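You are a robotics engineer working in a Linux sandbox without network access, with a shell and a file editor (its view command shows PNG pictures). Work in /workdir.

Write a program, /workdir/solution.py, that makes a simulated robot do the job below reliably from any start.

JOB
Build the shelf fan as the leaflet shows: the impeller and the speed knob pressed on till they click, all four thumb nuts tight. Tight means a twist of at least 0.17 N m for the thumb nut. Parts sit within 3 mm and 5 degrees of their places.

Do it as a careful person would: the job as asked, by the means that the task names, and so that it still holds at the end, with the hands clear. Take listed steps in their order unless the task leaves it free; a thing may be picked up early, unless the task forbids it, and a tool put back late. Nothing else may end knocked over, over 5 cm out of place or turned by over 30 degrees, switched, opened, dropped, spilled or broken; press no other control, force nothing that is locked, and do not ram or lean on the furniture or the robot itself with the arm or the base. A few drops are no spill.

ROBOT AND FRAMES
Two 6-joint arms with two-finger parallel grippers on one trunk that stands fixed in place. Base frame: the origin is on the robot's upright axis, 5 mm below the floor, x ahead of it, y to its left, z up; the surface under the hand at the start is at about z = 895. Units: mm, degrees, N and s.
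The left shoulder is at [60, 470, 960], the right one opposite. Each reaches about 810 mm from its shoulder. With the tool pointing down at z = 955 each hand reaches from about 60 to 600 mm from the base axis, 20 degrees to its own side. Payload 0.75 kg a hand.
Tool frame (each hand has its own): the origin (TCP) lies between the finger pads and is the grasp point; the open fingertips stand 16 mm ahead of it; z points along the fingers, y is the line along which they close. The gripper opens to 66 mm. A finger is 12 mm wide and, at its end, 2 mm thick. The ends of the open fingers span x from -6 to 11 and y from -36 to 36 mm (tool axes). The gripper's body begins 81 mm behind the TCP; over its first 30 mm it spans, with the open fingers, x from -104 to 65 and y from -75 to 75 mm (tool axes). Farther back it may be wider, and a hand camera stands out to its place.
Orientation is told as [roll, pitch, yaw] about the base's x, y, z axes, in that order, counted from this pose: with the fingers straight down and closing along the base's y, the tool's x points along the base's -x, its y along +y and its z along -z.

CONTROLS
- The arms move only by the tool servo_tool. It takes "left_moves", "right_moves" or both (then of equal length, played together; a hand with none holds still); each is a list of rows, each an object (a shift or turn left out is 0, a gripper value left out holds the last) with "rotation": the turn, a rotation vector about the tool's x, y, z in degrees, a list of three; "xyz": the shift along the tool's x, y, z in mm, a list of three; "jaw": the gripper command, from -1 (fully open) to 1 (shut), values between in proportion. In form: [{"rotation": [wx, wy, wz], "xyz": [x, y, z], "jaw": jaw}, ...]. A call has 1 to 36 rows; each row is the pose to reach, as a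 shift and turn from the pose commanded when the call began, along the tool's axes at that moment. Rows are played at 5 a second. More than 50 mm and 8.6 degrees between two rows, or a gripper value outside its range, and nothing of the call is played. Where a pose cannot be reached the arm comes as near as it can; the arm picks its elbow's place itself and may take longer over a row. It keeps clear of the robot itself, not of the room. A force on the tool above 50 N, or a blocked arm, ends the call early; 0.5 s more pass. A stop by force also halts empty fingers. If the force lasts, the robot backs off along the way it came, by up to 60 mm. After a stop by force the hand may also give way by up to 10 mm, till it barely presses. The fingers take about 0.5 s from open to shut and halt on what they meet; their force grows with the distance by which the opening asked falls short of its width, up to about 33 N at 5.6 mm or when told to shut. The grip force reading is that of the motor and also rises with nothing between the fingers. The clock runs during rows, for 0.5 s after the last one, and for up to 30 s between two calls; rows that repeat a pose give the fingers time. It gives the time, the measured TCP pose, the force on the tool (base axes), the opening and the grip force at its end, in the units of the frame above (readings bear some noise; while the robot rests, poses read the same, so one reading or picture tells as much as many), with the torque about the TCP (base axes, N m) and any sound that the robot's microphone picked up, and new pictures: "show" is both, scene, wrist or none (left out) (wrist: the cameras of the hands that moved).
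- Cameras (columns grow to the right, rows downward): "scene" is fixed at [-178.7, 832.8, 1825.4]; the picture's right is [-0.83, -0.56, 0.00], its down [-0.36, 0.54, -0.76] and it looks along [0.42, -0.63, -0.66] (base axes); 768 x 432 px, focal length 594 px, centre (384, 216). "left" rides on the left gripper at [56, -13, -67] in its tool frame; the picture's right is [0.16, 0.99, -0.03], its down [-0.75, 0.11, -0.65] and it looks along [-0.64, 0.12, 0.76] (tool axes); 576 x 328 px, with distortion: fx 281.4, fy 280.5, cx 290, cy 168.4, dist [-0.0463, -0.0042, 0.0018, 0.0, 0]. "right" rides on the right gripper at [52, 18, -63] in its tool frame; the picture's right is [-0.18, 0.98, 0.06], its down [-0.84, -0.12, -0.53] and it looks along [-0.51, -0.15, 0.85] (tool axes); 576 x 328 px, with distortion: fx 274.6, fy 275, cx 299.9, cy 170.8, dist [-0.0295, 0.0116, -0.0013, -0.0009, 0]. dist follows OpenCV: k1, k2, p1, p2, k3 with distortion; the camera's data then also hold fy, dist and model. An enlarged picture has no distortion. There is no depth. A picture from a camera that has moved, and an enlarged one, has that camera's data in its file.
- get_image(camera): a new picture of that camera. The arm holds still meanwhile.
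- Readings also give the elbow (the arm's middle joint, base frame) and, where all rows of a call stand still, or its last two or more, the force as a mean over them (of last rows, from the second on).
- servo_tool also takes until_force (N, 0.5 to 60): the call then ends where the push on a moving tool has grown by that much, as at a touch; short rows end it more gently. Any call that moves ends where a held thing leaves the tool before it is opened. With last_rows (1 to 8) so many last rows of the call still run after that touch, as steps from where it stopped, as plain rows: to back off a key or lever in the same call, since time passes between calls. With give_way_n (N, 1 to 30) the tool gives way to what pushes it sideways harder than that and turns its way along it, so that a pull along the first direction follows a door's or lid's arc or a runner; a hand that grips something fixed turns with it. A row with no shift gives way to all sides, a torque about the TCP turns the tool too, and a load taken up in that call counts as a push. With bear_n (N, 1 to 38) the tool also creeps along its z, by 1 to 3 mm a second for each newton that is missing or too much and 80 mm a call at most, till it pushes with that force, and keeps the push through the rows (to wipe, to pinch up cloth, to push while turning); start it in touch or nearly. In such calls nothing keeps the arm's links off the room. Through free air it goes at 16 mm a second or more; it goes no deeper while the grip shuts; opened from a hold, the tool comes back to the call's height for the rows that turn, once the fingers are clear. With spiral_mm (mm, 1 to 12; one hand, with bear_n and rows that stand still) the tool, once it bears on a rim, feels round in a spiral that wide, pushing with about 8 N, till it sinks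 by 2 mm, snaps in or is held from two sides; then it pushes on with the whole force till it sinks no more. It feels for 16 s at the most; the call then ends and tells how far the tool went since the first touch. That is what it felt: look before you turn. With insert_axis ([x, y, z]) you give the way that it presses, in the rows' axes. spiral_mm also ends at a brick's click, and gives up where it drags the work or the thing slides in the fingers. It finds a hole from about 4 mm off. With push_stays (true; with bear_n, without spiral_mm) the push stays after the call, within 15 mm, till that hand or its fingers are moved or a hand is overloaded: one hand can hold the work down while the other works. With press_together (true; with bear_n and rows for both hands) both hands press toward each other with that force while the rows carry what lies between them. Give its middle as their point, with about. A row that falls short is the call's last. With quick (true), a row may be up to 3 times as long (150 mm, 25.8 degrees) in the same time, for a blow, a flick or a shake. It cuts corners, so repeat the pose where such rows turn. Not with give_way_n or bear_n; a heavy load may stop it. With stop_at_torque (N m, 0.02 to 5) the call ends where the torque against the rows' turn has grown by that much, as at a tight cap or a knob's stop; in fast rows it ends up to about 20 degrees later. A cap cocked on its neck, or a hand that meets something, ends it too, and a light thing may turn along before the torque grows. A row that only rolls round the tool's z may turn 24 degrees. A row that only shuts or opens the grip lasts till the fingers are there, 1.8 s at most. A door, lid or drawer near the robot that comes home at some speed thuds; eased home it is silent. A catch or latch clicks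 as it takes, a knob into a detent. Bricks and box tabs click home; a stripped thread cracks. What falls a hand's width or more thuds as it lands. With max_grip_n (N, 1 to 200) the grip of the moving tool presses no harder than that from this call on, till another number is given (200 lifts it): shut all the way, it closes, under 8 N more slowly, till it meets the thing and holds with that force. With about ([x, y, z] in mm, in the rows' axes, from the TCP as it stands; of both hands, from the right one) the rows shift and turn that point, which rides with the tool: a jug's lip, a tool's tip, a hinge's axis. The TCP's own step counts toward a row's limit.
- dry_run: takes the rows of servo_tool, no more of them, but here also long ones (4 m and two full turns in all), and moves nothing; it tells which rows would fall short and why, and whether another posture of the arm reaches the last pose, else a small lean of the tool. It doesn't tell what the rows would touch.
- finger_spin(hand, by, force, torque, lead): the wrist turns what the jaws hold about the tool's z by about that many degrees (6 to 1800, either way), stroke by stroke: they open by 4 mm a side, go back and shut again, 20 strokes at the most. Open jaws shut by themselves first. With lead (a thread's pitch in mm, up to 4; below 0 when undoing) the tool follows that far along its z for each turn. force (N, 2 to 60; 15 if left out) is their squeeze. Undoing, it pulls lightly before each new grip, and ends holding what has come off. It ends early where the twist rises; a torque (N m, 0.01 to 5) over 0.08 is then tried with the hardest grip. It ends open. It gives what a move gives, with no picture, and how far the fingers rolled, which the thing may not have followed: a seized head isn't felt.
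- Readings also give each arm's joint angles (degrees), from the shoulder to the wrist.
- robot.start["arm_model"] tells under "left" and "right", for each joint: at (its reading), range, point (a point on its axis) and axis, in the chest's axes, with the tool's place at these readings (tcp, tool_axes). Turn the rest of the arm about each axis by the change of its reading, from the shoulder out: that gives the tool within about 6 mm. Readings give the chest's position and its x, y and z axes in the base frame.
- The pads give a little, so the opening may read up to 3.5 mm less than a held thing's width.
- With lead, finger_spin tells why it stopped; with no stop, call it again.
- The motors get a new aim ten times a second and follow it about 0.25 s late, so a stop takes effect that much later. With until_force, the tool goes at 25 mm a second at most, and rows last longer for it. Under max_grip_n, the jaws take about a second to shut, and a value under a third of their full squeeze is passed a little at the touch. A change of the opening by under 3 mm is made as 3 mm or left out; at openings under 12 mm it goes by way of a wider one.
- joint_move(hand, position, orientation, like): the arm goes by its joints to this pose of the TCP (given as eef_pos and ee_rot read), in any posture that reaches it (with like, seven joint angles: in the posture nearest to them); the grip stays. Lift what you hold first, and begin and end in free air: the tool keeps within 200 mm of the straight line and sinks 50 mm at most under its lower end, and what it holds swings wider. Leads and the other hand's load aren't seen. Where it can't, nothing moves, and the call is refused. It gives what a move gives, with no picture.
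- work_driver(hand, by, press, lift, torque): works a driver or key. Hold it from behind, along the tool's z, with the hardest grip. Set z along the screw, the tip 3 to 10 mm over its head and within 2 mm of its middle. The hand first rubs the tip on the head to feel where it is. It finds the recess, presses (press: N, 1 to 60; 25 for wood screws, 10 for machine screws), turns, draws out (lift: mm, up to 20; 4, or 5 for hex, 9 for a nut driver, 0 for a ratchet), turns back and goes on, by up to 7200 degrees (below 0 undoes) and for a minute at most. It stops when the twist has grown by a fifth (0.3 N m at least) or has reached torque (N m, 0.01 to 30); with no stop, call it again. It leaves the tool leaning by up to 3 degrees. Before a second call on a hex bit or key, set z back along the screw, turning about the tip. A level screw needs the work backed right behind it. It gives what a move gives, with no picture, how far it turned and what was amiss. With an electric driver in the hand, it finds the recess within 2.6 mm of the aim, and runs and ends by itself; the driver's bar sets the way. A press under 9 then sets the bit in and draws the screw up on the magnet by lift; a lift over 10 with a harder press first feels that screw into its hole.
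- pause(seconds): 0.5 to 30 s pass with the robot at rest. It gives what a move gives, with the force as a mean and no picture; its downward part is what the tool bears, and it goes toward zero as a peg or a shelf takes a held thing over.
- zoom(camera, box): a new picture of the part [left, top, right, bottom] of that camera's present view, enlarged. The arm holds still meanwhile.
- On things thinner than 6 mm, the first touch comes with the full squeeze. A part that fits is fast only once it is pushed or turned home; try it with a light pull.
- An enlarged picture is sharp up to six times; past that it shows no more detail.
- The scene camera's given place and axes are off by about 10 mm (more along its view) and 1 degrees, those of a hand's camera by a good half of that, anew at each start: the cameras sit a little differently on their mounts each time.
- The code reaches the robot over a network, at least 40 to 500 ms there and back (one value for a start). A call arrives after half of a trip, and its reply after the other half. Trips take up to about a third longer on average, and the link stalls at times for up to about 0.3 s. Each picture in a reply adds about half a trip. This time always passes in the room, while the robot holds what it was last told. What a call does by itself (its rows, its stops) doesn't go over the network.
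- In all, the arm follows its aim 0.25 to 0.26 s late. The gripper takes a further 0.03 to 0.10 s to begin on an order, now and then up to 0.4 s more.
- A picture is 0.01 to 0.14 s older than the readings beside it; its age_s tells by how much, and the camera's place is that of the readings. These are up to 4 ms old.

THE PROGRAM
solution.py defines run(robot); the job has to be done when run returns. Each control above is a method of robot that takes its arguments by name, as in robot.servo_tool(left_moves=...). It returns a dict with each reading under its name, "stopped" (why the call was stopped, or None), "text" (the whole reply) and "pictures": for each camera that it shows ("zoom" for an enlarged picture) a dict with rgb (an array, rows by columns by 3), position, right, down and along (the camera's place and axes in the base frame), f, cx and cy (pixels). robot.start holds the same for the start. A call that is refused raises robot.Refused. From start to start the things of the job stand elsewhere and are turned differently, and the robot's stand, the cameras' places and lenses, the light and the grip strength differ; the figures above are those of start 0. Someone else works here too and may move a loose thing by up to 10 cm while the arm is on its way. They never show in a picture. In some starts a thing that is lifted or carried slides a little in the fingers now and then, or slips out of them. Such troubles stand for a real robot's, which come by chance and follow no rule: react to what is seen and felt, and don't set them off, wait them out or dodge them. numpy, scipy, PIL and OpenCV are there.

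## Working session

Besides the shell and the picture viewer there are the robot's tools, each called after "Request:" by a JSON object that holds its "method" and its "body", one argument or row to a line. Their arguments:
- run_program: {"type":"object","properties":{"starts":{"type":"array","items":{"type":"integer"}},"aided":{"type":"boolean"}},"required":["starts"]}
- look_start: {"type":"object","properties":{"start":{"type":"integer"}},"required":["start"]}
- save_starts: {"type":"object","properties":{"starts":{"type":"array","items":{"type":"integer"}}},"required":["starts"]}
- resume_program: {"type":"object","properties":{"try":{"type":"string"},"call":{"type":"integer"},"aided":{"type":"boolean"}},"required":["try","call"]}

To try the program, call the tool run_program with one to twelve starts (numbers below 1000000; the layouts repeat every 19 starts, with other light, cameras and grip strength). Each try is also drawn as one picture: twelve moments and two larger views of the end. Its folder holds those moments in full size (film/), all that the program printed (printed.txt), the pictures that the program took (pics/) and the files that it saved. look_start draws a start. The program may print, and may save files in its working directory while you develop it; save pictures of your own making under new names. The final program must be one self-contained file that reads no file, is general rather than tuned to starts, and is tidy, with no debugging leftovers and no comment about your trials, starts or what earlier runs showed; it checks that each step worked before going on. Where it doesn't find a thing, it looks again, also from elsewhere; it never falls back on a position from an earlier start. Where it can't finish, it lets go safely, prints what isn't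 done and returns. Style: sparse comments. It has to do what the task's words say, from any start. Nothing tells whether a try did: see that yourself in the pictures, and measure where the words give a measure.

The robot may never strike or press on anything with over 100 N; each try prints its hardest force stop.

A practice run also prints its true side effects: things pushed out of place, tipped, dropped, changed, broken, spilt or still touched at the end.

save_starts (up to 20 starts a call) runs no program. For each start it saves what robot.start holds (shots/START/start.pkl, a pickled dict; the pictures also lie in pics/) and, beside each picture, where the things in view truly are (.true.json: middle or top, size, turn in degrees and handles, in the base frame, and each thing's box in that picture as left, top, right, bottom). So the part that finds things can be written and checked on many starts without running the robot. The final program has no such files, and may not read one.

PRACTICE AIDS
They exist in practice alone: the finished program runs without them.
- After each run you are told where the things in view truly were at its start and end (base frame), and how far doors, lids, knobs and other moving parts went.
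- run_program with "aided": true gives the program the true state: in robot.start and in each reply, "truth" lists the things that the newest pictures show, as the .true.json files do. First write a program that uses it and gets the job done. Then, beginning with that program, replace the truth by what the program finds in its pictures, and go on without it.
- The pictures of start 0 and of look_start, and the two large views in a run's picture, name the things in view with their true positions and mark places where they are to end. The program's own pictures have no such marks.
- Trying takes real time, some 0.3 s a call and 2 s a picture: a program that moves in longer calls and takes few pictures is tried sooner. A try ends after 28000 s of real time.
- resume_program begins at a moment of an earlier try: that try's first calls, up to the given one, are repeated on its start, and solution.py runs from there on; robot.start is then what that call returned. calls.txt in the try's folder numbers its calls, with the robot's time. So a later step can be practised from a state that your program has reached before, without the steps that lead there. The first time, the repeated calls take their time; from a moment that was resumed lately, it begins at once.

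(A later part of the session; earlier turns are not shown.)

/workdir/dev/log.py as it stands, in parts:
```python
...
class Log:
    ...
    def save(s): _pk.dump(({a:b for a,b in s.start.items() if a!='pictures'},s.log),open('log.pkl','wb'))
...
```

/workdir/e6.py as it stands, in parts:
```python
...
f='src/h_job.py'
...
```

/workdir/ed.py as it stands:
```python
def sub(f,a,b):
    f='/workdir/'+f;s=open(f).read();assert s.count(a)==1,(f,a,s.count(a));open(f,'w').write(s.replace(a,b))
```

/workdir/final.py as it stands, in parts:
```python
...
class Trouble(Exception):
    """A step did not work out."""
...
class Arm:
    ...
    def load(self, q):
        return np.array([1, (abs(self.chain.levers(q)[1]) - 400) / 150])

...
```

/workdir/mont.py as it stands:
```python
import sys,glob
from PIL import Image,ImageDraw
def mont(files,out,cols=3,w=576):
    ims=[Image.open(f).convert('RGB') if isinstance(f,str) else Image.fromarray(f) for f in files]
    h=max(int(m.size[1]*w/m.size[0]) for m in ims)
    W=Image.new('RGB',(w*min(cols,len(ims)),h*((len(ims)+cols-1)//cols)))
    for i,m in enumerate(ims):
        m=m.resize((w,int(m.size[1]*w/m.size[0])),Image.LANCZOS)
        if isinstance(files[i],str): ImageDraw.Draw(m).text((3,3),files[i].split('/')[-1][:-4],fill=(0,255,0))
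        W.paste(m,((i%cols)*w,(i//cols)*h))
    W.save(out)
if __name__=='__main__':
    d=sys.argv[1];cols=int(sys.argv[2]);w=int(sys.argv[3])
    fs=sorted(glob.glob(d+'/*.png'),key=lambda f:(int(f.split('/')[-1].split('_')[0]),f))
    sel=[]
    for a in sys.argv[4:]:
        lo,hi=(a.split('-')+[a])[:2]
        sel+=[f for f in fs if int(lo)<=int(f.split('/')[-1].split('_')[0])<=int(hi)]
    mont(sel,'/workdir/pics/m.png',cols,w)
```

View /workdir/pics/ends032.png

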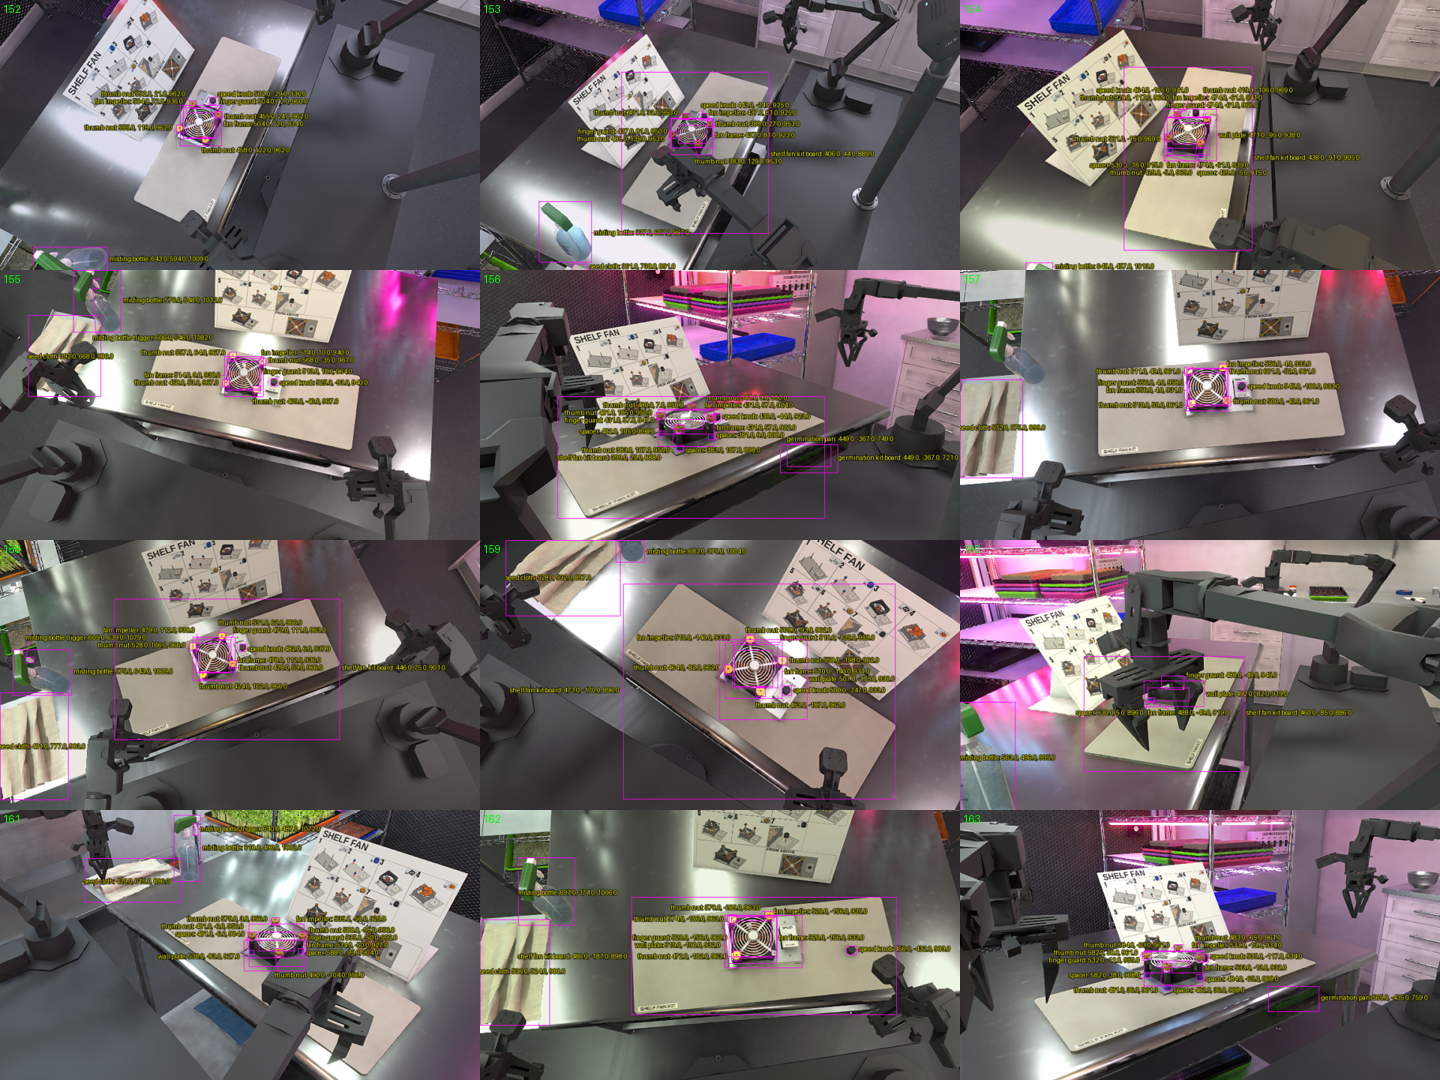

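```bash
cd /workdir && sed -n 1815,2012p solution.py
```

```text
    def press(self, seat):
        """Pushes on the part's top with shut fingers till it clicks."""
        part, (arm, lean, low, high) = seat.part, self.planner.sweep(seat)
        R = seat.pose.R @ leaning(lean, (low + high) / 2)
        touch = Pose(part.at(Z * part.shape.height) - R @ (TIP + X * min(4, lean)), R)
        self.reach(arm, touch.shifted(Z * 12), 0)
        arm.settle(touch.shifted(Z * 4), tolerance=1)
        arm.nudge(touch)
        for _ in range(16):
            if self.rig.clicked or arm.force[2] > 42 or not arm.bear(-4 * Z):
                break
        arm.ease()
        arm.go(arm.drawn_in(touch.shifted(Z * 20)), 10)
        if not self.rig.clicked:
            raise Trouble(f"the {part.shape.name} did not click")
        return True

    def screw(self, seat):
        """Runs the nut down stroke by stroke; says whether slow turns in fresh grips met the twist asked for."""
        def hand(lift=0.0):
            return arm.drawn_in(Pose(nut.pose.p + Z * lift, seat.pose.R) * grasp(nut, lean, high), 5)

        def twist(by, step, shift=0.0, **options):
            """Turns the nut and bears down meanwhile, so that the light fan stays in its nest."""
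            shares = np.r_[np.linspace(0, 1, int(by / step) + 3)[1:], 1]
            track = arm.track([arm.pose.turned(-by * share * seat.pose.axis, nut.pose.p).shifted(shift * share)
                               for share in shares])
            arm.offset = np.zeros(6)
            aims = arm.led(track) + [arm.pressing(q, -5 * Z) for q in track]
            braced = self.rig.play({arm: [aims[0] - track[0] + arm.q]})
            return braced and self.rig.play({arm: aims}, quick=True, **options)

        nut, (arm, lean, low, high) = seat.part, self.planner.sweep(seat, 13)
        # The loose board is kept from creeping; at the end of the arm's reach it is drawn a little nearer.
        outward, span = toward(arm.azimuth(nut.pose.p)), high - low
        drawing = span < 36 and not self.drawn_nearer
        home = nut.pose.p - 18 * outward * drawing
        total, slow, firm = 0.0, 0, 0
        self.reach(arm, hand(18), nut.width + 13)
        while firm < 3 and total < 3700:
            if total:
                arm.travel(hand(15), hand(30).p[2], pace=2.5)
            before = nut.pose
            self.glance(arm, nut, 0.8)
            self.kit.move(before.step_to(nut.pose) * [1, 1, 0, 0, 0, 0], nut)
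            creep = (nut.pose.p - home) @ outward
            if drawing and creep < 3:
                self.drawn_nearer = True
                return self.screw(seat)
            arm.settle(hand(15), tolerance=2.5, level=8)
            for lift in (5, 0):
                arm.nudge(hand(lift))
            arm.settle(hand(), tolerance=1.4)
            if norm(arm.pose(TIP) - hand()(TIP)) > 4.5:
                total += 20
                continue
            arm.grip(0)
            start, stroke = arm.pose, np.clip(span - 8, 12, 36) if slow else span
            through = twist(stroke, 2 if slow else 10, -outward * np.clip(0.5 * creep, -3, 3) * (not slow),
                            stop_at_torque=TWIST if slow else 0.7 * TWIST)
            met = slow and "torque" in self.rig.stop and arm.width > 3
            if met:
                twist(8, 2)
            turned = wrap(heading(start.R[:, 1]) - heading(arm.pose.R[:, 1]) - stroke / 2) + stroke / 2
            arm.relax()
            arm.grip(nut.width + 13)
            total += max(turned, 40 if slow else 20)
            slow = max(slow - 1, int(total > 3000)) if through else 4
            firm = firm + 1 if met else max(firm - 1, 0)
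        arm.go(arm.drawn_in(arm.pose.shifted(Z * 25)), 10)
        return firm > 0

    # ------------------------------------------------------------ the leaflet's steps

    def uncover(self, shape):
        """The move that sets aside a large part which may hide a missing one."""
        for cover in (2 * self.covers)[len(self.uncovered):]:
            self.part = cover
            if not self.inspect(cover):
                raise Trouble(f"the {cover.shape.name} is not where it was")
            self.uncovered.append(cover.middle)
            plan = self.planner.aside(cover, cover.middle)
            if plan:
                return plan
        raise Missing(f"a {shape.name} was not found")

    def next_plan(self, seat):
        """The move that brings a part onto the seat, or nearer to it, or clears the way for it."""
        def on_hand():
            return [part for part in self.loose if part.shape is seat.shape]

        planner = self.planner
        if not on_hand():
            self.kit.failures.clear()
            tallest = max(self.loose + [self.kit.board], key=lambda part: part.shape.height)
            self.search(seat.shape, [tallest.middle, *self.uncovered][-1])
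        if not on_hand():
            return self.uncover(seat.shape)
        plan = cheapest(planner.direct(part, seat) for part in on_hand())
        part = self.part = plan.part if plan else min(on_hand(), key=lambda part: part.middle[0])
        if not self.inspect(part):
            raise Trouble(f"the {part.shape.name} is not where it was")
        plan = planner.towards(part, seat)
        for other in sorted(self.loose, key=lambda other: other.distance(part.middle)):
            if not plan and other is not part and other.distance(part.middle) < 100:
                self.part = other
                plan = self.inspect(other) and planner.aside(other, part.middle)
        plan = plan or planner.aside(part)
        if not plan:
            raise Trouble(f"no hand gets at the {part.shape.name}")
        return plan

    def advance(self, seat):
        if not seat.part:
            plan = self.next_plan(seat)
            self.part = plan.part
            self.pick(plan)
            self.rig.clicked = False
            if plan.target is not seat:
                self.check_hold(plan)
            self.put(plan)
            if plan.target is not seat:
                return
            if not self.is_seated(seat, plan.part, seat.loose):
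                raise Trouble(f"the {seat.shape.name} is not on its seat")
            seat.part = plan.part
        self.part = seat.part
        if seat.shape in (IMPELLER, KNOB, NUT):
            fast = self.screw(seat) if seat.shape is NUT else self.press(seat)
            if not self.is_seated(seat, seat.part, 0):
                raise Trouble(f"the {seat.shape.name} is not home")
            if not fast:
                print("A thumb nut is home, but the pads slipped before its twist could be measured.")
        seat.done, self.part = True, None

    def recover(self, seat):
        """Frees the hands and finds out where the last part has got to."""
        self.let_go()
        part = self.part
        if not part:
            return
        place, offset = part.pose, seat.pose.local(part.pose.p)
        if part.shape is seat.shape and norm(offset[:2]) < 15:
            if self.is_seated(seat, part, np.clip(offset[2], 0, seat.loose) if seat.part else seat.loose):
                seat.part = part
                return
        part.pose, seat.part, self.part = place, None, None
        self.kit.failures.append(part.middle)
        if self.kit.given_up(part) or not self.inspect(part):
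            self.kit.parts.remove(part)
            self.search(part.shape, place.p)
        for twin in (other for other in self.seats if other.shape is seat.shape):
            twin.part = twin.part or next((part for part in self.loose if twin.bears(part, twin.loose)), None)

    def fill(self, seat):
        trouble = None
        for _ in range(15):
            try:
                if trouble:
                    self.recover(seat)
                trouble = None
                self.advance(seat)
            except Missing:
                raise
            except (Trouble, self.rig.robot.Refused) as error:
                trouble = error
                print(f"Trying again: {trouble}.")
            if seat.done:
                return
        raise Trouble(f"the {seat.shape.name} could not be fitted")

    def build(self):
        try:
            self.get_bearings()
        except Trouble as trouble:
            print(f"Looking again from elsewhere: {trouble}.")
            self.get_bearings(20 * X + 15 * Z)
        for seat in self.seats:
            if not seat.done:
                self.fill(seat)

    def finish(self):
        if self.seats:
            self.let_go()
            for arm in self.rig.arms:
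                self.withdraw(arm)


def run(robot):
    job = Job(robot)
    for stage in (job.build, job.finish):
        try:
            stage()
        except Exception as trouble:
            print(f"Stopped: {trouble}.")
    left = [seat.shape.name for seat in job.seats if not seat.done] if job.seats else ["all parts"]
    print("Not fitted: " + ", ".join(left) + "." if left else "The fan is built.")
```

```bash
cd /workdir && python - <<'E'
from PIL import Image,ImageDraw
import glob,json
ims=[]
for s in range(152,164):
    d=f'runs/032_start{s}'
    fs=sorted(glob.glob(d+'/pics/*zoom.png'),key=lambda f:int(f.split('/')[-1].split('_')[0]))
    m=Image.open(fs[-2]).convert('RGB').resize((480,273))
    ImageDraw.Draw(m).text((3,3),str(s),fill=(0,255,0))
    ims.append(m)
W=Image.new('RGB',(480*3,273*4))
for i,m in enumerate(ims): W.paste(m,((i%3)*480,(i//3)*273))
W.save('pics/last032.png')
d='runs/032_start160'
fs=sorted(glob.glob(d+'/pics/*zoom.png'),key=lambda f:int(f.split('/')[-1].split('_')[0]))
wide=[f for f in fs if json.load(open(f[:-4]+'.json'))['f']<450]
import mont
mont.mont(wide[-6:],'pics/w160.png',3,480)
E
```

```text
(no output)
```

View /workdir/pics/last032.png

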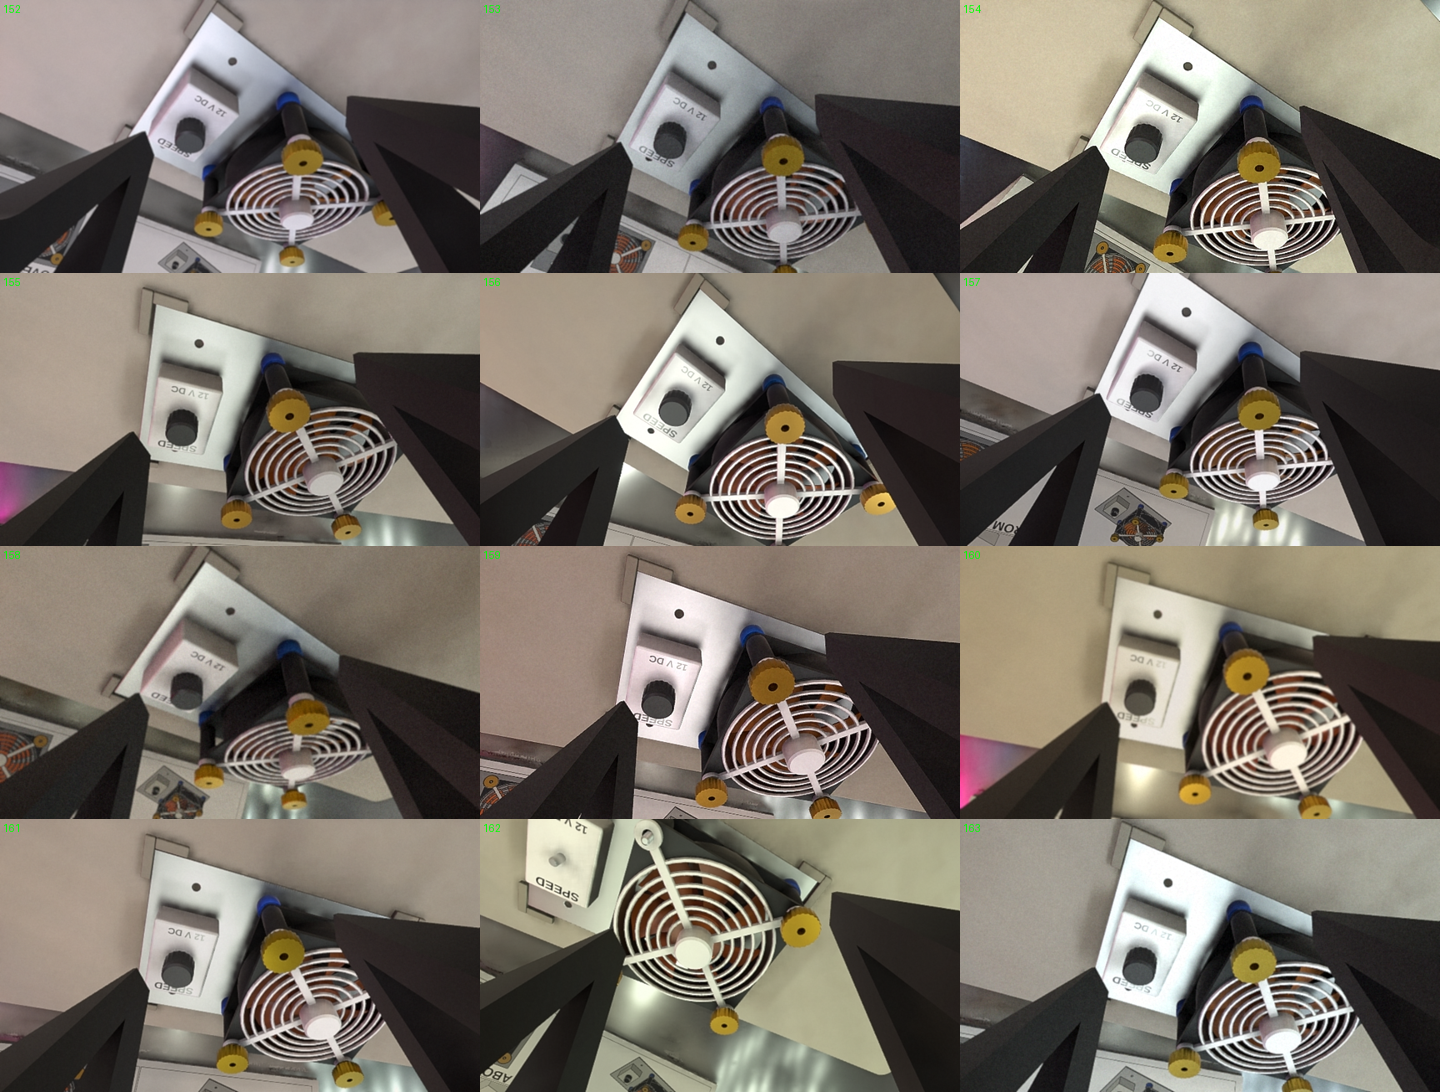

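View /workdir/pics/w160.png

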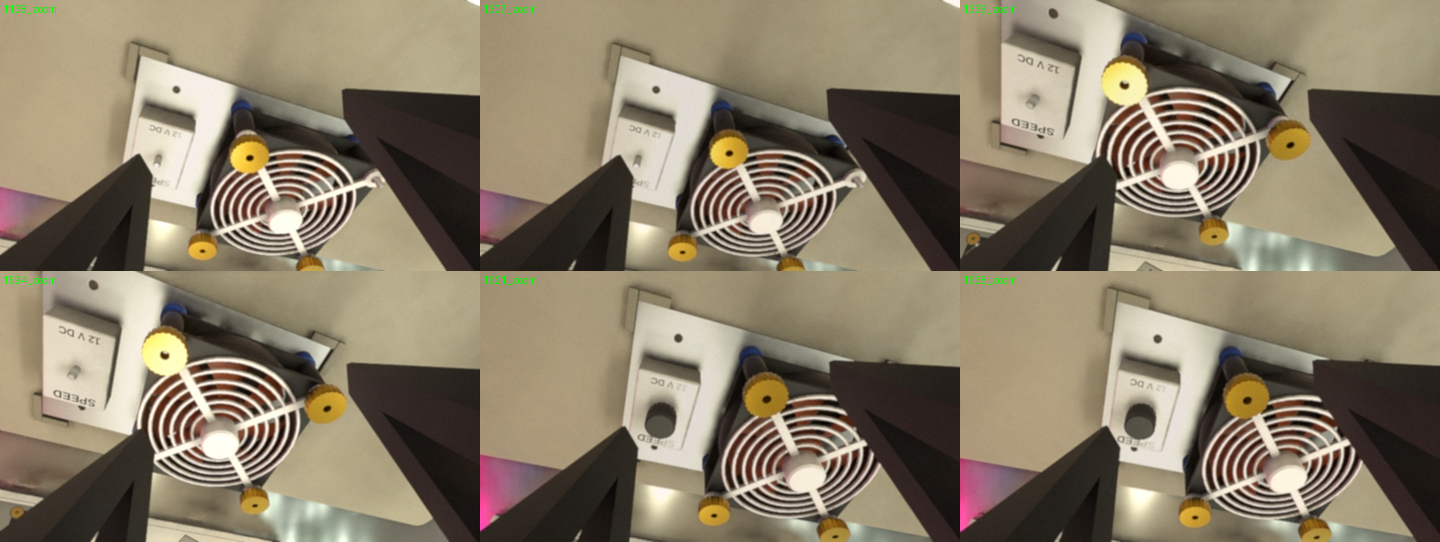

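```bash
cd /workdir && cp -r src src_032 && cp solution.py solution_032.py && grep -n "^TWIST\|TWIST =" solution.py && f=$(grep -l "was stopped on its way" src/*.py) && python - "$f" <<'E'
import sys
from ed import sub
sub(sys.argv[1],'''raise Trouble(f"the {self.side} arm was stopped on its way")''','''raise Trouble(f"the {self.side} arm was stopped on its way ({self.rig.stop or 'out of reach'})")''')
E
python mkfinal.py && cp final.py solution.py && diff solution_032.py solution.py; python -c "import solution"; grep -n "truth\|open(\|pickle\|#" solution.py | grep -v -- "-------"
```

```text
1565:TWIST = 0.2  # N m; a nut is tight from 0.17
unused globals set()
unused attrs set()
UNDEFINED in fill {'error'}
UNDEFINED in build {'trouble'}
UNDEFINED in run {'trouble'}
2012 lines; longest 120 ; over 120: 0
561c561
<             raise Trouble(f"the {self.side} arm was stopped on its way")
---
>             raise Trouble(f"the {self.side} arm was stopped on its way ({self.rig.stop or 'out of reach'})")
167:# Per arm: six joint offsets, four sags under gravity, the camera's shift and turn on its mount.
700:# x, y, z, lean, azimuth and roll of the left hand; the right hand mirrors them.
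1269:        if level.quality < 0.48 and built[-1].shape in self.COLOURS:  # it may have ridden up out of its nest
1323:        tip[2] += 0.4 * max(0, abs(lean) - 30)  # keeps the fingers off its wall
1565:TWIST = 0.2  # N m; a nut is tight from 0.17
1738:        if fit.quality < part.shape.seen * (0.7 if part.shape is KNOB else 0.85):  # the knob is as dark as the fingers
1848:        # The loose board is kept from creeping; at the end of the arm's reach it is drawn a little nearer.
```

Request:
{"method": "run_program", "body": {
  "starts": [164,165,166,167,168,169,170,181,183,184,187,189]
}}

```text
start 164: the program ran to its end; ended at 2412 s after 1271 calls; force stops 0; side effects: none; picture: runs/033_start164/film.png
truly, at the start (base frame, mm): fan frame middle [478.0, 219.0, 919.0], turned 106.0 degrees; finger guard middle [521.0, -185.0, 910.0], turned -149.0 degrees; spacer middle [443.0, 303.0, 907.0], turned 89.0 degrees; spacer middle [276.0, 422.0, 900.0], turned -144.0 degrees; spacer middle [340.0, 337.0, 907.0], turned -135.0 degrees; spacer middle [286.0, 377.0, 907.0], turned 129.0 degrees; fan impeller middle [344.0, 236.0, 916.0], turned 1.0 degrees; thumb nut middle [338.0, -141.0, 909.0], turned 2.0 degrees; thumb nut middle [311.0, -312.0, 909.0], turned -16.0 degrees; thumb nut middle [398.0, -153.0, 909.0], turned 0.0 degrees; thumb nut middle [542.0, -323.0, 902.0], turned -92.0 degrees; speed knob middle [304.0, -172.0, 910.0], turned -63.0 degrees; misting bottle middle [545.0, 606.0, 1009.0], turned 172.0 degrees; shelf fan kit board middle [418.0, 38.0, 900.0], turned -88.0 degrees; wall plate middle [450.0, 39.0, 933.0], turned -88.0 degrees
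truly, at the end (base frame, mm): fan frame middle [449.0, 73.0, 933.0], turned 92.0 degrees; finger guard middle [448.0, 73.0, 959.0], turned -88.0 degrees; spacer middle [402.0, 22.0, 910.0], turned 60.0 degrees; spacer middle [397.0, 120.0, 910.0], turned -158.0 degrees; spacer middle [499.0, 26.0, 910.0], turned 102.0 degrees; fan impeller middle [449.0, 73.0, 935.0], turned -12.0 degrees; thumb nut middle [499.0, 26.0, 962.0], turned 109.0 degrees; thumb nut middle [401.0, 22.0, 961.0], turned 93.0 degrees; thumb nut middle [495.0, 124.0, 962.0], turned 124.0 degrees; thumb nut middle [397.0, 120.0, 961.0], turned -1.0 degrees; speed knob middle [452.0, -27.0, 935.0], turned -61.0 degrees; misting bottle middle [545.0, 606.0, 1009.0], turned 172.0 degrees; seed cloth middle [371.0, 739.0, 902.0], its own corners [[224.0, 848.0, 892.0], [231.0, 641.0, 896.0], [522.0, 645.0, 895.0], [513.0, 824.0, 899.0]], 59% lying open; shelf fan kit board middle [417.0, 38.0, 900.0], turned -88.0 degrees
Trying again: the spacer is not where it was.
The fan is built.

start 165: the program ran to its end; ended at 2622 s after 1632 calls; force stops 0; side effects: none; picture: runs/033_start165/film.png
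truly, at the start (base frame, mm): fan frame middle [566.0, 60.0, 924.0], turned -178.0 degrees; finger guard middle [603.0, -293.0, 914.0], turned 178.0 degrees; spacer middle [496.0, 181.0, 912.0], turned 60.0 degrees; spacer middle [401.0, 239.0, 904.0], turned -112.0 degrees; spacer middle [551.0, 170.0, 912.0], turned -2.0 degrees; spacer middle [502.0, 288.0, 904.0], turned -113.0 degrees; fan impeller middle [433.0, 37.0, 920.0], turned 53.0 degrees; thumb nut middle [418.0, -267.0, 913.0], turned -13.0 degrees; thumb nut middle [439.0, -422.0, 913.0], turned -166.0 degrees; thumb nut middle [473.0, -328.0, 913.0], turned -97.0 degrees; thumb nut middle [578.0, -453.0, 913.0], turned -14.0 degrees; speed knob middle [455.0, -244.0, 914.0], turned -50.0 degrees; shelf fan kit board middle [512.0, -126.0, 905.0], turned -83.0 degrees; wall plate middle [544.0, -122.0, 937.0], turned -83.0 degrees
truly, at the end (base frame, mm): fan frame middle [538.0, -92.0, 938.0], turned -173.0 degrees; finger guard middle [538.0, -92.0, 964.0], turned -173.0 degrees; spacer middle [494.0, -147.0, 915.0], turned 22.0 degrees; spacer middle [593.0, -135.0, 915.0], turned -150.0 degrees; spacer middle [483.0, -49.0, 915.0], turned -165.0 degrees; fan impeller middle [538.0, -92.0, 940.0], turned 30.0 degrees; thumb nut middle [494.0, -147.0, 967.0], turned 32.0 degrees; thumb nut middle [482.0, -49.0, 967.0], turned -105.0 degrees; thumb nut middle [580.0, -37.0, 967.0], turned -78.0 degrees; thumb nut middle [592.0, -135.0, 967.0], turned 42.0 degrees; speed knob middle [549.0, -193.0, 940.0], turned -61.0 degrees; misting bottle middle [593.0, 451.0, 1013.0], turned 177.0 degrees; shelf fan kit board middle [509.0, -128.0, 905.0], turned -83.0 degrees; wall plate middle [541.0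, -125.0, 937.0], turned -83.0 degrees
truly, parts that move: misting bottle trigger turns from 0 (shut) to 20 (open) degrees: -0 at the start, -0 to -0 on the way, -0 at the end
Trying again: the impeller is not where it was.
The fan is built.

start 166: the program ran to its end; ended at 2810 s after 923 calls; force stops 0; side effects: fn spacer1 on the floor; picture: runs/033_start166/film.png
truly, at the start (base frame, mm): fan frame middle [620.0, 239.0, 923.0], turned 42.0 degrees; finger guard middle [596.0, -166.0, 914.0], turned 59.0 degrees; spacer middle [416.0, 289.0, 911.0], turned -17.0 degrees; spacer middle [404.0, 401.0, 904.0], turned -42.0 degrees; spacer middle [578.0, 346.0, 911.0], turned -88.0 degrees; spacer middle [461.0, 440.0, 904.0], turned -122.0 degrees; fan impeller middle [472.0, 205.0, 920.0], turned -81.0 degrees; thumb nut middle [431.0, -154.0, 913.0], turned 20.0 degrees; thumb nut middle [498.0, -151.0, 913.0], turned -49.0 degrees; thumb nut middle [443.0, -238.0, 913.0], turned -36.0 degrees; thumb nut middle [566.0, -294.0, 913.0], turned -142.0 degrees; speed knob middle [642.0, -291.0, 914.0], turned 120.0 degrees; shelf fan kit board middle [537.0, 25.0, 904.0], turned -86.0 degrees; wall plate middle [570.0, 27.0, 937.0], turned -86.0 degrees
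truly, at the end (base frame, mm): fan frame middle [458.0, 337.0, 923.0], turned 41.0 degrees; finger guard middle [596.0, -166.0, 914.0], turned 59.0 degrees; spacer middle [523.0, 7.0, 914.0], turned -58.0 degrees; spacer middle [621.0, 13.0, 914.0], turned -149.0 degrees; spacer middle [614.0, 111.0, 914.0], turned -179.0 degrees; fan impeller middle [420.0, 199.0, 920.0], turned -88.0 degrees; thumb nut middle [431.0, -154.0, 913.0], turned 20.0 degrees; thumb nut middle [499.0, -151.0, 913.0], turned -49.0 degrees; thumb nut middle [443.0, -238.0, 913.0], turned -36.0 degrees; thumb nut middle [566.0, -294.0, 913.0], turned -142.0 degrees; speed knob middle [642.0, -292.0, 914.0], turned 120.0 degrees; seed cloth middle [470.0, 725.0, 906.0], its own corners [[319.0, 830.0, 896.0], [333.0, 622.0, 900.0], [623.0, 635.0, 899.0], [610.0, 814.0, 903.0]], 59% lying open; misting bottle middle [648.0, 597.0, 1013.0], turned 174.0 degrees
Trying again: the left arm was stopped on its way (stopped in row 5 (left hand): the held thing left the tool; the commanded pose is now the measured one).
Stopped: a spacer was not found.
Not fitted: spacer, frame, impeller, guard, thumb nut, thumb nut, thumb nut, thumb nut, speed knob.

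start 167: the program ran to its end; ended at 2605 s after 1546 calls; force stops 0; side effects: none; picture: runs/033_start167/film.png
truly, at the start (base frame, mm): fan frame middle [577.0, 117.0, 908.0], turned 172.0 degrees; finger guard middle [537.0, -258.0, 898.0], turned -8.0 degrees; spacer middle [597.0, 233.0, 896.0], turned 51.0 degrees; spacer middle [542.0, 324.0, 888.0], turned -44.0 degrees; spacer middle [540.0, 217.0, 896.0], turned -99.0 degrees; spacer middle [389.0, 286.0, 896.0], turned 45.0 degrees; fan impeller middle [433.0, 129.0, 904.0], turned -163.0 degrees; thumb nut middle [391.0, -216.0, 897.0], turned 167.0 degrees; thumb nut middle [375.0, -265.0, 897.0], turned -164.0 degrees; thumb nut middle [353.0, -209.0, 892.0], turned -26.0 degrees; thumb nut middle [580.0, -423.0, 897.0], turned 104.0 degrees; speed knob middle [515.0, -396.0, 898.0], turned 120.0 degrees; seed cloth middle [511.0, 643.0, 890.0], its own corners [[372.0, 763.0, 879.0], [364.0, 555.0, 884.0], [654.0, 538.0, 883.0], [659.0, 717.0, 886.0]], 59% lying open; shelf fan kit board middle [506.0, -60.0, 888.0], turned -92.0 degrees; wall plate middle [540.0, -61.0, 922.0], turned -92.0 degrees
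truly, at the end (base frame, mm): fan frame middle [531.0, -33.0, 923.0], turned 177.0 degrees; finger guard middle [533.0, -34.0, 949.0], turned -2.0 degrees; spacer middle [479.0, -82.0, 898.0], turned -76.0 degrees; spacer middle [483.0, 19.0, 898.0], turned -116.0 degrees; spacer middle [580.0, -87.0, 898.0], turned 22.0 degrees; fan impeller middle [531.0, -33.0, 925.0], turned 162.0 degrees; thumb nut middle [580.0, -87.0, 952.0], turned 88.0 degrees; thumb nut middle [483.0, 19.0, 952.0], turned -163.0 degrees; thumb nut middle [479.0, -82.0, 952.0], turned 141.0 degrees; thumb nut middle [585.0, 15.0, 952.0], turned 13.0 degrees; speed knob middle [527.0, -138.0, 924.0], turned 147.0 degrees; misting bottle middle [675.0, 498.0, 996.0], turned 168.0 degrees; wall plate middle [530.0, -68.0, 922.0], turned -93.0 degrees; shelf fan kit board middle [497.0, -65.0, 888.0], turned -93.0 degrees
truly, parts that move: misting bottle trigger turns from 0 (shut) to 20 (open) degrees: -0 at the start, -0 to -0 on the way, -0 at the end
Trying again: the spacer is not where it was.
The fan is built.

start 168: the program ran to its end; ended at 2562 s after 1548 calls; force stops 0; side effects: none; picture: runs/033_start168/film.png
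truly, at the start (base frame, mm): fan frame middle [574.0, 69.0, 913.0], turned -27.0 degrees; finger guard middle [515.0, -325.0, 903.0], turned 167.0 degrees; spacer middle [333.0, 113.0, 893.0], turned 19.0 degrees; spacer middle [400.0, 274.0, 893.0], turned 51.0 degrees; spacer middle [372.0, 170.0, 900.0], turned -135.0 degrees; spacer middle [561.0, 287.0, 893.0], turned 101.0 degrees; fan impeller middle [423.0, 61.0, 909.0], turned -111.0 degrees; thumb nut middle [365.0, -334.0, 902.0], turned 136.0 degrees; thumb nut middle [352.0, -252.0, 902.0], turned -115.0 degrees; thumb nut middle [342.0, -352.0, 902.0], turned -98.0 degrees; thumb nut middle [542.0, -478.0, 902.0], turned -31.0 degrees; speed knob middle [348.0, -442.0, 903.0], turned 115.0 degrees; shelf fan kit board middle [474.0, -130.0, 893.0], turned -92.0 degrees; wall plate middle [509.0, -131.0, 927.0], turned -92.0 degrees
truly, at the end (base frame, mm): fan frame middle [500.0, -103.0, 928.0], turned -2.0 degrees; finger guard middle [500.0, -102.0, 955.0], turned 178.0 degrees; spacer middle [553.0, -52.0, 903.0], turned 30.0 degrees; spacer middle [448.0, -152.0, 903.0], turned 2.0 degrees; spacer middle [550.0, -155.0, 903.0], turned -163.0 degrees; spacer middle [451.0, -49.0, 903.0], turned 54.0 degrees; fan impeller middle [500.0, -103.0, 930.0], turned -128.0 degrees; thumb nut middle [448.0, -152.0, 957.0], turned 146.0 degrees; thumb nut middle [551.0, -155.0, 957.0], turned -145.0 degrees; thumb nut middle [451.0, -50.0, 957.0], turned -75.0 degrees; thumb nut middle [553.0, -52.0, 957.0], turned -30.0 degrees; speed knob middle [498.0, -208.0, 930.0], turned 142.0 degrees; seed cloth middle [475.0, 573.0, 895.0], its own corners [[335.0, 692.0, 884.0], [329.0, 484.0, 889.0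], [619.0, 469.0, 888.0], [623.0, 648.0, 891.0]], 59% lying open; wall plate middle [500.0, -136.0, 927.0], turned -92.0 degrees; shelf fan kit board middle [467.0, -135.0, 893.0], turned -91.0 degrees; misting bottle middle [640.0, 428.0, 1001.0], turned 168.0 degrees
truly, parts that move: misting bottle trigger turns from 0 (shut) to 20 (open) degrees: -0 at the start, -0 to -0 on the way, -0 at the end
Trying again: the spacer is not where it was.
The fan is built.

start 169: the program ran to its end; ended at 3207 s after 1693 calls; force stops 0; side effects: none; picture: runs/033_start169/film.png
truly, at the start (base frame, mm): fan frame middle [550.0, 144.0, 918.0], turned 103.0 degrees; finger guard middle [520.0, -234.0, 909.0], turned -180.0 degrees; spacer middle [534.0, 224.0, 906.0], turned 153.0 degrees; spacer middle [546.0, 345.0, 898.0], turned 15.0 degrees; spacer middle [388.0, 248.0, 906.0], turned -130.0 degrees; spacer middle [533.0, 284.0, 906.0], turned -149.0 degrees; fan impeller middle [412.0, 164.0, 914.0], turned -37.0 degrees; thumb nut middle [428.0, -278.0, 907.0], turned -52.0 degrees; thumb nut middle [531.0, -361.0, 907.0], turned 64.0 degrees; thumb nut middle [337.0, -227.0, 907.0], turned -126.0 degrees; thumb nut middle [377.0, -421.0, 900.0], turned -132.0 degrees; speed knob middle [407.0, -211.0, 909.0], turned 1.0 degrees; shelf fan kit board middle [476.0, -39.0, 899.0], turned -95.0 degrees; wall plate middle [508.0, -42.0, 932.0], turned -95.0 degrees
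truly, at the end (base frame, mm): fan frame middle [502.0, -14.0, 932.0], turned 84.0 degrees; finger guard middle [502.0, -14.0, 958.0], turned 174.0 degrees; spacer middle [547.0, -68.0, 909.0], turned 124.0 degrees; spacer middle [459.0, 40.0, 909.0], turned -25.0 degrees; spacer middle [449.0, -59.0, 909.0], turned -180.0 degrees; spacer middle [557.0, 31.0, 909.0], turned -169.0 degrees; fan impeller middle [502.0, -15.0, 934.0], turned -74.0 degrees; thumb nut middle [547.0, -68.0, 961.0], turned -123.0 degrees; thumb nut middle [557.0, 31.0, 961.0], turned 41.0 degrees; thumb nut middle [458.0, 40.0, 961.0], turned 135.0 degrees; thumb nut middle [449.0, -58.0, 961.0], turned -173.0 degrees; speed knob middle [493.0, -115.0, 934.0], turned -3.0 degrees; misting bottle middle [672.0, 510.0, 1007.0], turned 165.0 degrees; wall plate middle [500.0, -47.0, 932.0], turned -96.0 degrees
truly, parts that move: misting bottle trigger turns from 0 (shut) to 20 (open) degrees: -0 at the start, -0 to -0 on the way, -0 at the end
Trying again: the guard is not where it was.
The fan is built.

start 170: the program ran to its end; ended at 2494 s after 1553 calls; force stops 0; side effects: none; picture: runs/033_start170/film.png
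truly, at the start (base frame, mm): fan frame middle [594.0, 157.0, 921.0], turned 98.0 degrees; finger guard middle [555.0, -229.0, 911.0], turned 107.0 degrees; spacer middle [413.0, 290.0, 909.0], turned -162.0 degrees; spacer middle [473.0, 287.0, 909.0], turned -108.0 degrees; spacer middle [667.0, 187.0, 901.0], turned 79.0 degrees; spacer middle [665.0, 383.0, 901.0], turned 114.0 degrees; fan impeller middle [452.0, 153.0, 917.0], turned -26.0 degrees; thumb nut middle [372.0, -177.0, 910.0], turned 161.0 degrees; thumb nut middle [454.0, -155.0, 910.0], turned 17.0 degrees; thumb nut middle [456.0, -244.0, 910.0], turned -134.0 degrees; thumb nut middle [521.0, -376.0, 910.0], turned 134.0 degrees; speed knob middle [639.0, -307.0, 904.0], turned -155.0 degrees; shelf fan kit board middle [510.0, -27.0, 902.0], turned -94.0 degrees; wall plate middle [543.0, -29.0, 934.0], turned -94.0 degrees
truly, at the end (base frame, mm): fan frame middle [538.0, -2.0, 935.0], turned 175.0 degrees; finger guard middle [539.0, -2.0, 961.0], turned 175.0 degrees; spacer middle [584.0, -54.0, 912.0], turned 162.0 degrees; spacer middle [493.0, 51.0, 912.0], turned -126.0 degrees; spacer middle [486.0, -47.0, 912.0], turned 44.0 degrees; spacer middle [591.0, 44.0, 912.0], turned 68.0 degrees; fan impeller middle [538.0, -1.0, 937.0], turned -1.0 degrees; thumb nut middle [591.0, 44.0, 963.0], turned 149.0 degrees; thumb nut middle [493.0, 51.0, 963.0], turned 21.0 degrees; thumb nut middle [486.0, -47.0, 963.0], turned -159.0 degrees; thumb nut middle [584.0, -54.0, 963.0], turned 134.0 degrees; speed knob middle [531.0, -102.0, 937.0], turned -130.0 degrees
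truly, parts that move: misting bottle trigger turns from 0 (shut) to 20 (open) degrees: -0 at the start, -0 to -0 on the way, -0 at the end
The fan is built.

start 181: the program ran to its end; ended at 2788 s after 1740 calls; force stops 0; side effects: none; picture: runs/033_start181/film.png
truly, at the start (base frame, mm): fan frame middle [459.0, 46.0, 919.0], turned 152.0 degrees; finger guard middle [566.0, -372.0, 908.0], turned 64.0 degrees; spacer middle [541.0, 99.0, 906.0], turned 59.0 degrees; spacer middle [538.0, 228.0, 898.0], turned -6.0 degrees; spacer middle [604.0, 100.0, 906.0], turned 99.0 degrees; spacer middle [425.0, 244.0, 898.0], turned 51.0 degrees; fan impeller middle [597.0, 1.0, 915.0], turned -126.0 degrees; thumb nut middle [471.0, -333.0, 907.0], turned 118.0 degrees; thumb nut middle [365.0, -399.0, 907.0], turned -90.0 degrees; thumb nut middle [431.0, -365.0, 907.0], turned 4.0 degrees; thumb nut middle [480.0, -458.0, 907.0], turned -1.0 degrees; speed knob middle [475.0, -423.0, 909.0], turned 70.0 degrees; shelf fan kit board middle [512.0, -179.0, 898.0], turned -94.0 degrees; wall plate middle [546.0, -181.0, 932.0], turned -94.0 degrees
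truly, at the end (base frame, mm): fan frame middle [528.0, -154.0, 933.0], turned 87.0 degrees; finger guard middle [528.0, -154.0, 960.0], turned 87.0 degrees; spacer middle [473.0, -203.0, 909.0], turned 56.0 degrees; spacer middle [576.0, -208.0, 909.0], turned -67.0 degrees; spacer middle [478.0, -100.0, 909.0], turned 84.0 degrees; spacer middle [582.0, -105.0, 909.0], turned 1.0 degrees; fan impeller middle [528.0, -154.0, 935.0], turned -144.0 degrees; thumb nut middle [581.0, -105.0, 963.0], turned 88.0 degrees; thumb nut middle [478.0, -100.0, 963.0], turned -124.0 degrees; thumb nut middle [576.0, -208.0, 963.0], turned -46.0 degrees; thumb nut middle [474.0, -203.0, 963.0], turned 19.0 degrees; speed knob middle [522.0, -260.0, 935.0], turned 95.0 degrees; seed cloth middle [536.0, 524.0, 900.0], its own corners [[401.0, 648.0, 890.0], [387.0, 440.0, 894.0], [677.0, 415.0, 893.0], [687.0, 594.0, 896.0]], 59% lying open; wall plate middle [526.0, -188.0, 932.0], turned -93.0 degrees; shelf fan kit board middle [492.0, -186.0, 898.0], turned -93.0 degrees; misting bottle middle [697.0, 374.0, 1006.0], turned 166.0 degrees
truly, parts that move: misting bottle trigger turns from 0 (shut) to 20 (open) degrees: -0 at the start, -0 to -0 on the way, -0 at the end
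Trying again: the spacer is not where it was.
Trying again: the right arm was stopped on its way (stopped in row 5 (right hand): the held thing left the tool; the commanded pose is now the measured one).
The fan is built.

start 183: the program ran to its end; ended at 2386 s after 1251 calls; force stops 0; side effects: none; picture: runs/033_start183/film.png
truly, at the start (base frame, mm): fan frame middle [478.0, 219.0, 919.0], turned 106.0 degrees; finger guard middle [521.0, -185.0, 910.0], turned -149.0 degrees; spacer middle [443.0, 303.0, 907.0], turned 89.0 degrees; spacer middle [276.0, 422.0, 900.0], turned -144.0 degrees; spacer middle [340.0, 337.0, 907.0], turned -135.0 degrees; spacer middle [286.0, 377.0, 907.0], turned 129.0 degrees; fan impeller middle [344.0, 236.0, 916.0], turned 1.0 degrees; thumb nut middle [338.0, -141.0, 909.0], turned 2.0 degrees; thumb nut middle [311.0, -312.0, 909.0], turned -16.0 degrees; thumb nut middle [398.0, -153.0, 909.0], turned 0.0 degrees; thumb nut middle [542.0, -323.0, 902.0], turned -92.0 degrees; speed knob middle [304.0, -172.0, 910.0], turned -63.0 degrees; shelf fan kit board middle [418.0, 38.0, 900.0], turned -88.0 degrees; wall plate middle [450.0, 39.0, 933.0], turned -88.0 degrees; misting bottle middle [545.0, 606.0, 1009.0], turned 172.0 degrees
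truly, at the end (base frame, mm): fan frame middle [449.0, 73.0, 933.0], turned 92.0 degrees; finger guard middle [449.0, 73.0, 959.0], turned -88.0 degrees; spacer middle [399.0, 120.0, 910.0], turned 92.0 degrees; spacer middle [497.0, 123.0, 910.0], turned -172.0 degrees; spacer middle [402.0, 22.0, 910.0], turned -164.0 degrees; spacer middle [500.0, 26.0, 910.0], turned 102.0 degrees; fan impeller middle [449.0, 73.0, 935.0], turned -13.0 degrees; thumb nut middle [500.0, 25.0, 961.0], turned 105.0 degrees; thumb nut middle [403.0, 22.0, 962.0], turned 84.0 degrees; thumb nut middle [497.0, 123.0, 962.0], turned 104.0 degrees; thumb nut middle [399.0, 119.0, 962.0], turned -8.0 degrees; speed knob middle [453.0, -28.0, 935.0], turned -60.0 degrees; misting bottle middle [545.0, 606.0, 1009.0], turned 172.0 degrees; seed cloth middle [371.0, 739.0, 902.0], its own corners [[224.0, 848.0, 892.0], [231.0, 641.0, 896.0], [522.0, 645.0, 895.0], [513.0, 824.0, 899.0]], 59% lying open; shelf fan kit board middle [417.0, 38.0, 900.0], turned -88.0 degrees
Trying again: the thumb nut is not where it was.
The fan is built.

start 184: the program ran to its end; ended at 2854 s after 1525 calls; force stops 0; side effects: none; picture: runs/033_start184/film.png
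truly, at the start (base frame, mm): fan frame middle [566.0, 60.0, 924.0], turned -178.0 degrees; finger guard middle [603.0, -293.0, 914.0], turned 178.0 degrees; spacer middle [496.0, 181.0, 912.0], turned 60.0 degrees; spacer middle [401.0, 239.0, 904.0], turned -112.0 degrees; spacer middle [551.0, 170.0, 912.0], turned -2.0 degrees; spacer middle [502.0, 288.0, 904.0], turned -113.0 degrees; fan impeller middle [433.0, 37.0, 920.0], turned 53.0 degrees; thumb nut middle [418.0, -267.0, 913.0], turned -13.0 degrees; thumb nut middle [439.0, -422.0, 913.0], turned -166.0 degrees; thumb nut middle [473.0, -328.0, 913.0], turned -97.0 degrees; thumb nut middle [578.0, -453.0, 913.0], turned -14.0 degrees; speed knob middle [455.0, -244.0, 914.0], turned -50.0 degrees; shelf fan kit board middle [512.0, -126.0, 905.0], turned -83.0 degrees; wall plate middle [544.0, -122.0, 937.0], turned -83.0 degrees
truly, at the end (base frame, mm): fan frame middle [536.0, -93.0, 938.0], turned -173.0 degrees; finger guard middle [535.0, -92.0, 964.0], turned -173.0 degrees; spacer middle [493.0, -148.0, 915.0], turned 22.0 degrees; spacer middle [591.0, -136.0, 915.0], turned -150.0 degrees; spacer middle [578.0, -38.0, 915.0], turned -58.0 degrees; spacer middle [481.0, -50.0, 915.0], turned -107.0 degrees; fan impeller middle [536.0, -92.0, 940.0], turned 29.0 degrees; thumb nut middle [493.0, -148.0, 967.0], turned 21.0 degrees; thumb nut middle [480.0, -50.0, 967.0], turned -100.0 degrees; thumb nut middle [578.0, -38.0, 967.0], turned -78.0 degrees; thumb nut middle [591.0, -136.0, 967.0], turned 46.0 degrees; speed knob middle [548.0, -194.0, 940.0], turned -46.0 degrees; seed cloth middle [408.0, 569.0, 907.0], its own corners [[252.0, 666.0, 896.0], [276.0, 460.0, 901.0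], [566.0, 488.0, 899.0], [543.0, 666.0, 903.0]], 59% lying open; misting bottle middle [593.0, 451.0, 1013.0], turned 177.0 degrees; misting bottle trigger middle [622.0, 449.0, 1083.0], turned to -0.0 degrees (shut 0.0, open 20.0); shelf fan kit board middle [508.0, -129.0, 905.0], turned -83.0 degrees
truly, parts that move: misting bottle trigger turns from 0 (shut) to 20 (open) degrees: -0 at the start, -0 to -0 on the way, -0 at the end
Trying again: the left arm was stopped on its way (stopped in row 6 (left hand): the held thing left the tool; the commanded pose is now the measured one).
Trying again: the thumb nut is not where it was.
The fan is built.

start 187: the program ran to its end; ended at 2611 s after 1609 calls; force stops 0; side effects: none; picture: runs/033_start187/film.png
truly, at the start (base frame, mm): fan frame middle [574.0, 69.0, 913.0], turned -27.0 degrees; finger guard middle [515.0, -325.0, 903.0], turned 167.0 degrees; spacer middle [333.0, 113.0, 893.0], turned 19.0 degrees; spacer middle [400.0, 274.0, 893.0], turned 51.0 degrees; spacer middle [372.0, 170.0, 900.0], turned -135.0 degrees; spacer middle [561.0, 287.0, 893.0], turned 101.0 degrees; fan impeller middle [423.0, 61.0, 909.0], turned -111.0 degrees; thumb nut middle [365.0, -334.0, 902.0], turned 136.0 degrees; thumb nut middle [352.0, -252.0, 902.0], turned -115.0 degrees; thumb nut middle [342.0, -352.0, 902.0], turned -98.0 degrees; thumb nut middle [542.0, -478.0, 902.0], turned -31.0 degrees; speed knob middle [348.0, -442.0, 903.0], turned 115.0 degrees; shelf fan kit board middle [474.0, -130.0, 893.0], turned -92.0 degrees; wall plate middle [509.0, -131.0, 927.0], turned -92.0 degrees
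truly, at the end (base frame, mm): fan frame middle [504.0, -101.0, 928.0], turned -2.0 degrees; finger guard middle [504.0, -101.0, 955.0], turned 178.0 degrees; spacer middle [557.0, -52.0, 903.0], turned 31.0 degrees; spacer middle [451.0, -151.0, 903.0], turned -13.0 degrees; spacer middle [554.0, -154.0, 903.0], turned 178.0 degrees; spacer middle [455.0, -48.0, 903.0], turned 57.0 degrees; fan impeller middle [504.0, -101.0, 930.0], turned -129.0 degrees; thumb nut middle [452.0, -151.0, 957.0], turned 134.0 degrees; thumb nut middle [554.0, -154.0, 957.0], turned -132.0 degrees; thumb nut middle [455.0, -48.0, 957.0], turned -78.0 degrees; thumb nut middle [557.0, -52.0, 957.0], turned -28.0 degrees; speed knob middle [501.0, -207.0, 930.0], turned 143.0 degrees; seed cloth middle [475.0, 573.0, 896.0], its own corners [[336.0, 693.0, 886.0], [329.0, 484.0, 891.0], [619.0, 469.0, 888.0], [622.0, 647.0, 894.0]], 59% lying open; wall plate middle [504.0, -135.0, 927.0], turned -92.0 degrees; shelf fan kit board middle [470.0, -133.0, 893.0], turned -92.0 degrees; misting bottle middle [637.0, 427.0, 1001.0], turned 163.0 degrees
truly, parts that move: misting bottle trigger turns from 0 (shut) to 20 (open) degrees: -0 at the start, -0 to -0 on the way, -0 at the end
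Trying again: the spacer is not where it was.
The fan is built.

start 189: the program ran to its end; ended at 2572 s after 1506 calls; force stops 0; side effects: none; picture: runs/033_start189/film.png
truly, at the start (base frame, mm): fan frame middle [594.0, 157.0, 921.0], turned 98.0 degrees; finger guard middle [555.0, -229.0, 911.0], turned 107.0 degrees; spacer middle [413.0, 290.0, 909.0], turned -162.0 degrees; spacer middle [473.0, 287.0, 909.0], turned -108.0 degrees; spacer middle [667.0, 187.0, 901.0], turned 79.0 degrees; spacer middle [665.0, 383.0, 901.0], turned 114.0 degrees; fan impeller middle [452.0, 153.0, 917.0], turned -26.0 degrees; thumb nut middle [372.0, -177.0, 910.0], turned 161.0 degrees; thumb nut middle [454.0, -155.0, 910.0], turned 17.0 degrees; thumb nut middle [456.0, -244.0, 910.0], turned -134.0 degrees; thumb nut middle [521.0, -376.0, 910.0], turned 134.0 degrees; speed knob middle [639.0, -307.0, 904.0], turned -155.0 degrees; shelf fan kit board middle [510.0, -27.0, 902.0], turned -94.0 degrees; wall plate middle [543.0, -29.0, 934.0], turned -94.0 degrees
truly, at the end (base frame, mm): fan frame middle [517.0, 8.0, 935.0], turned 178.0 degrees; finger guard middle [517.0, 8.0, 961.0], turned 178.0 degrees; spacer middle [565.0, -43.0, 912.0], turned 164.0 degrees; spacer middle [469.0, 58.0, 912.0], turned -124.0 degrees; spacer middle [466.0, -39.0, 912.0], turned 35.0 degrees; spacer middle [567.0, 55.0, 912.0], turned 71.0 degrees; fan impeller middle [517.0, 8.0, 937.0], turned 2.0 degrees; thumb nut middle [568.0, 55.0, 963.0], turned 157.0 degrees; thumb nut middle [470.0, 58.0, 963.0], turned 26.0 degrees; thumb nut middle [466.0, -40.0, 963.0], turned -156.0 degrees; thumb nut middle [565.0, -43.0, 963.0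], turned 155.0 degrees; speed knob middle [514.0, -94.0, 937.0], turned -127.0 degrees
truly, parts that move: misting bottle trigger turns from 0 (shut) to 20 (open) degrees: -0 at the start, -0 to -0 on the way, -0 at the end
The fan is built.
```

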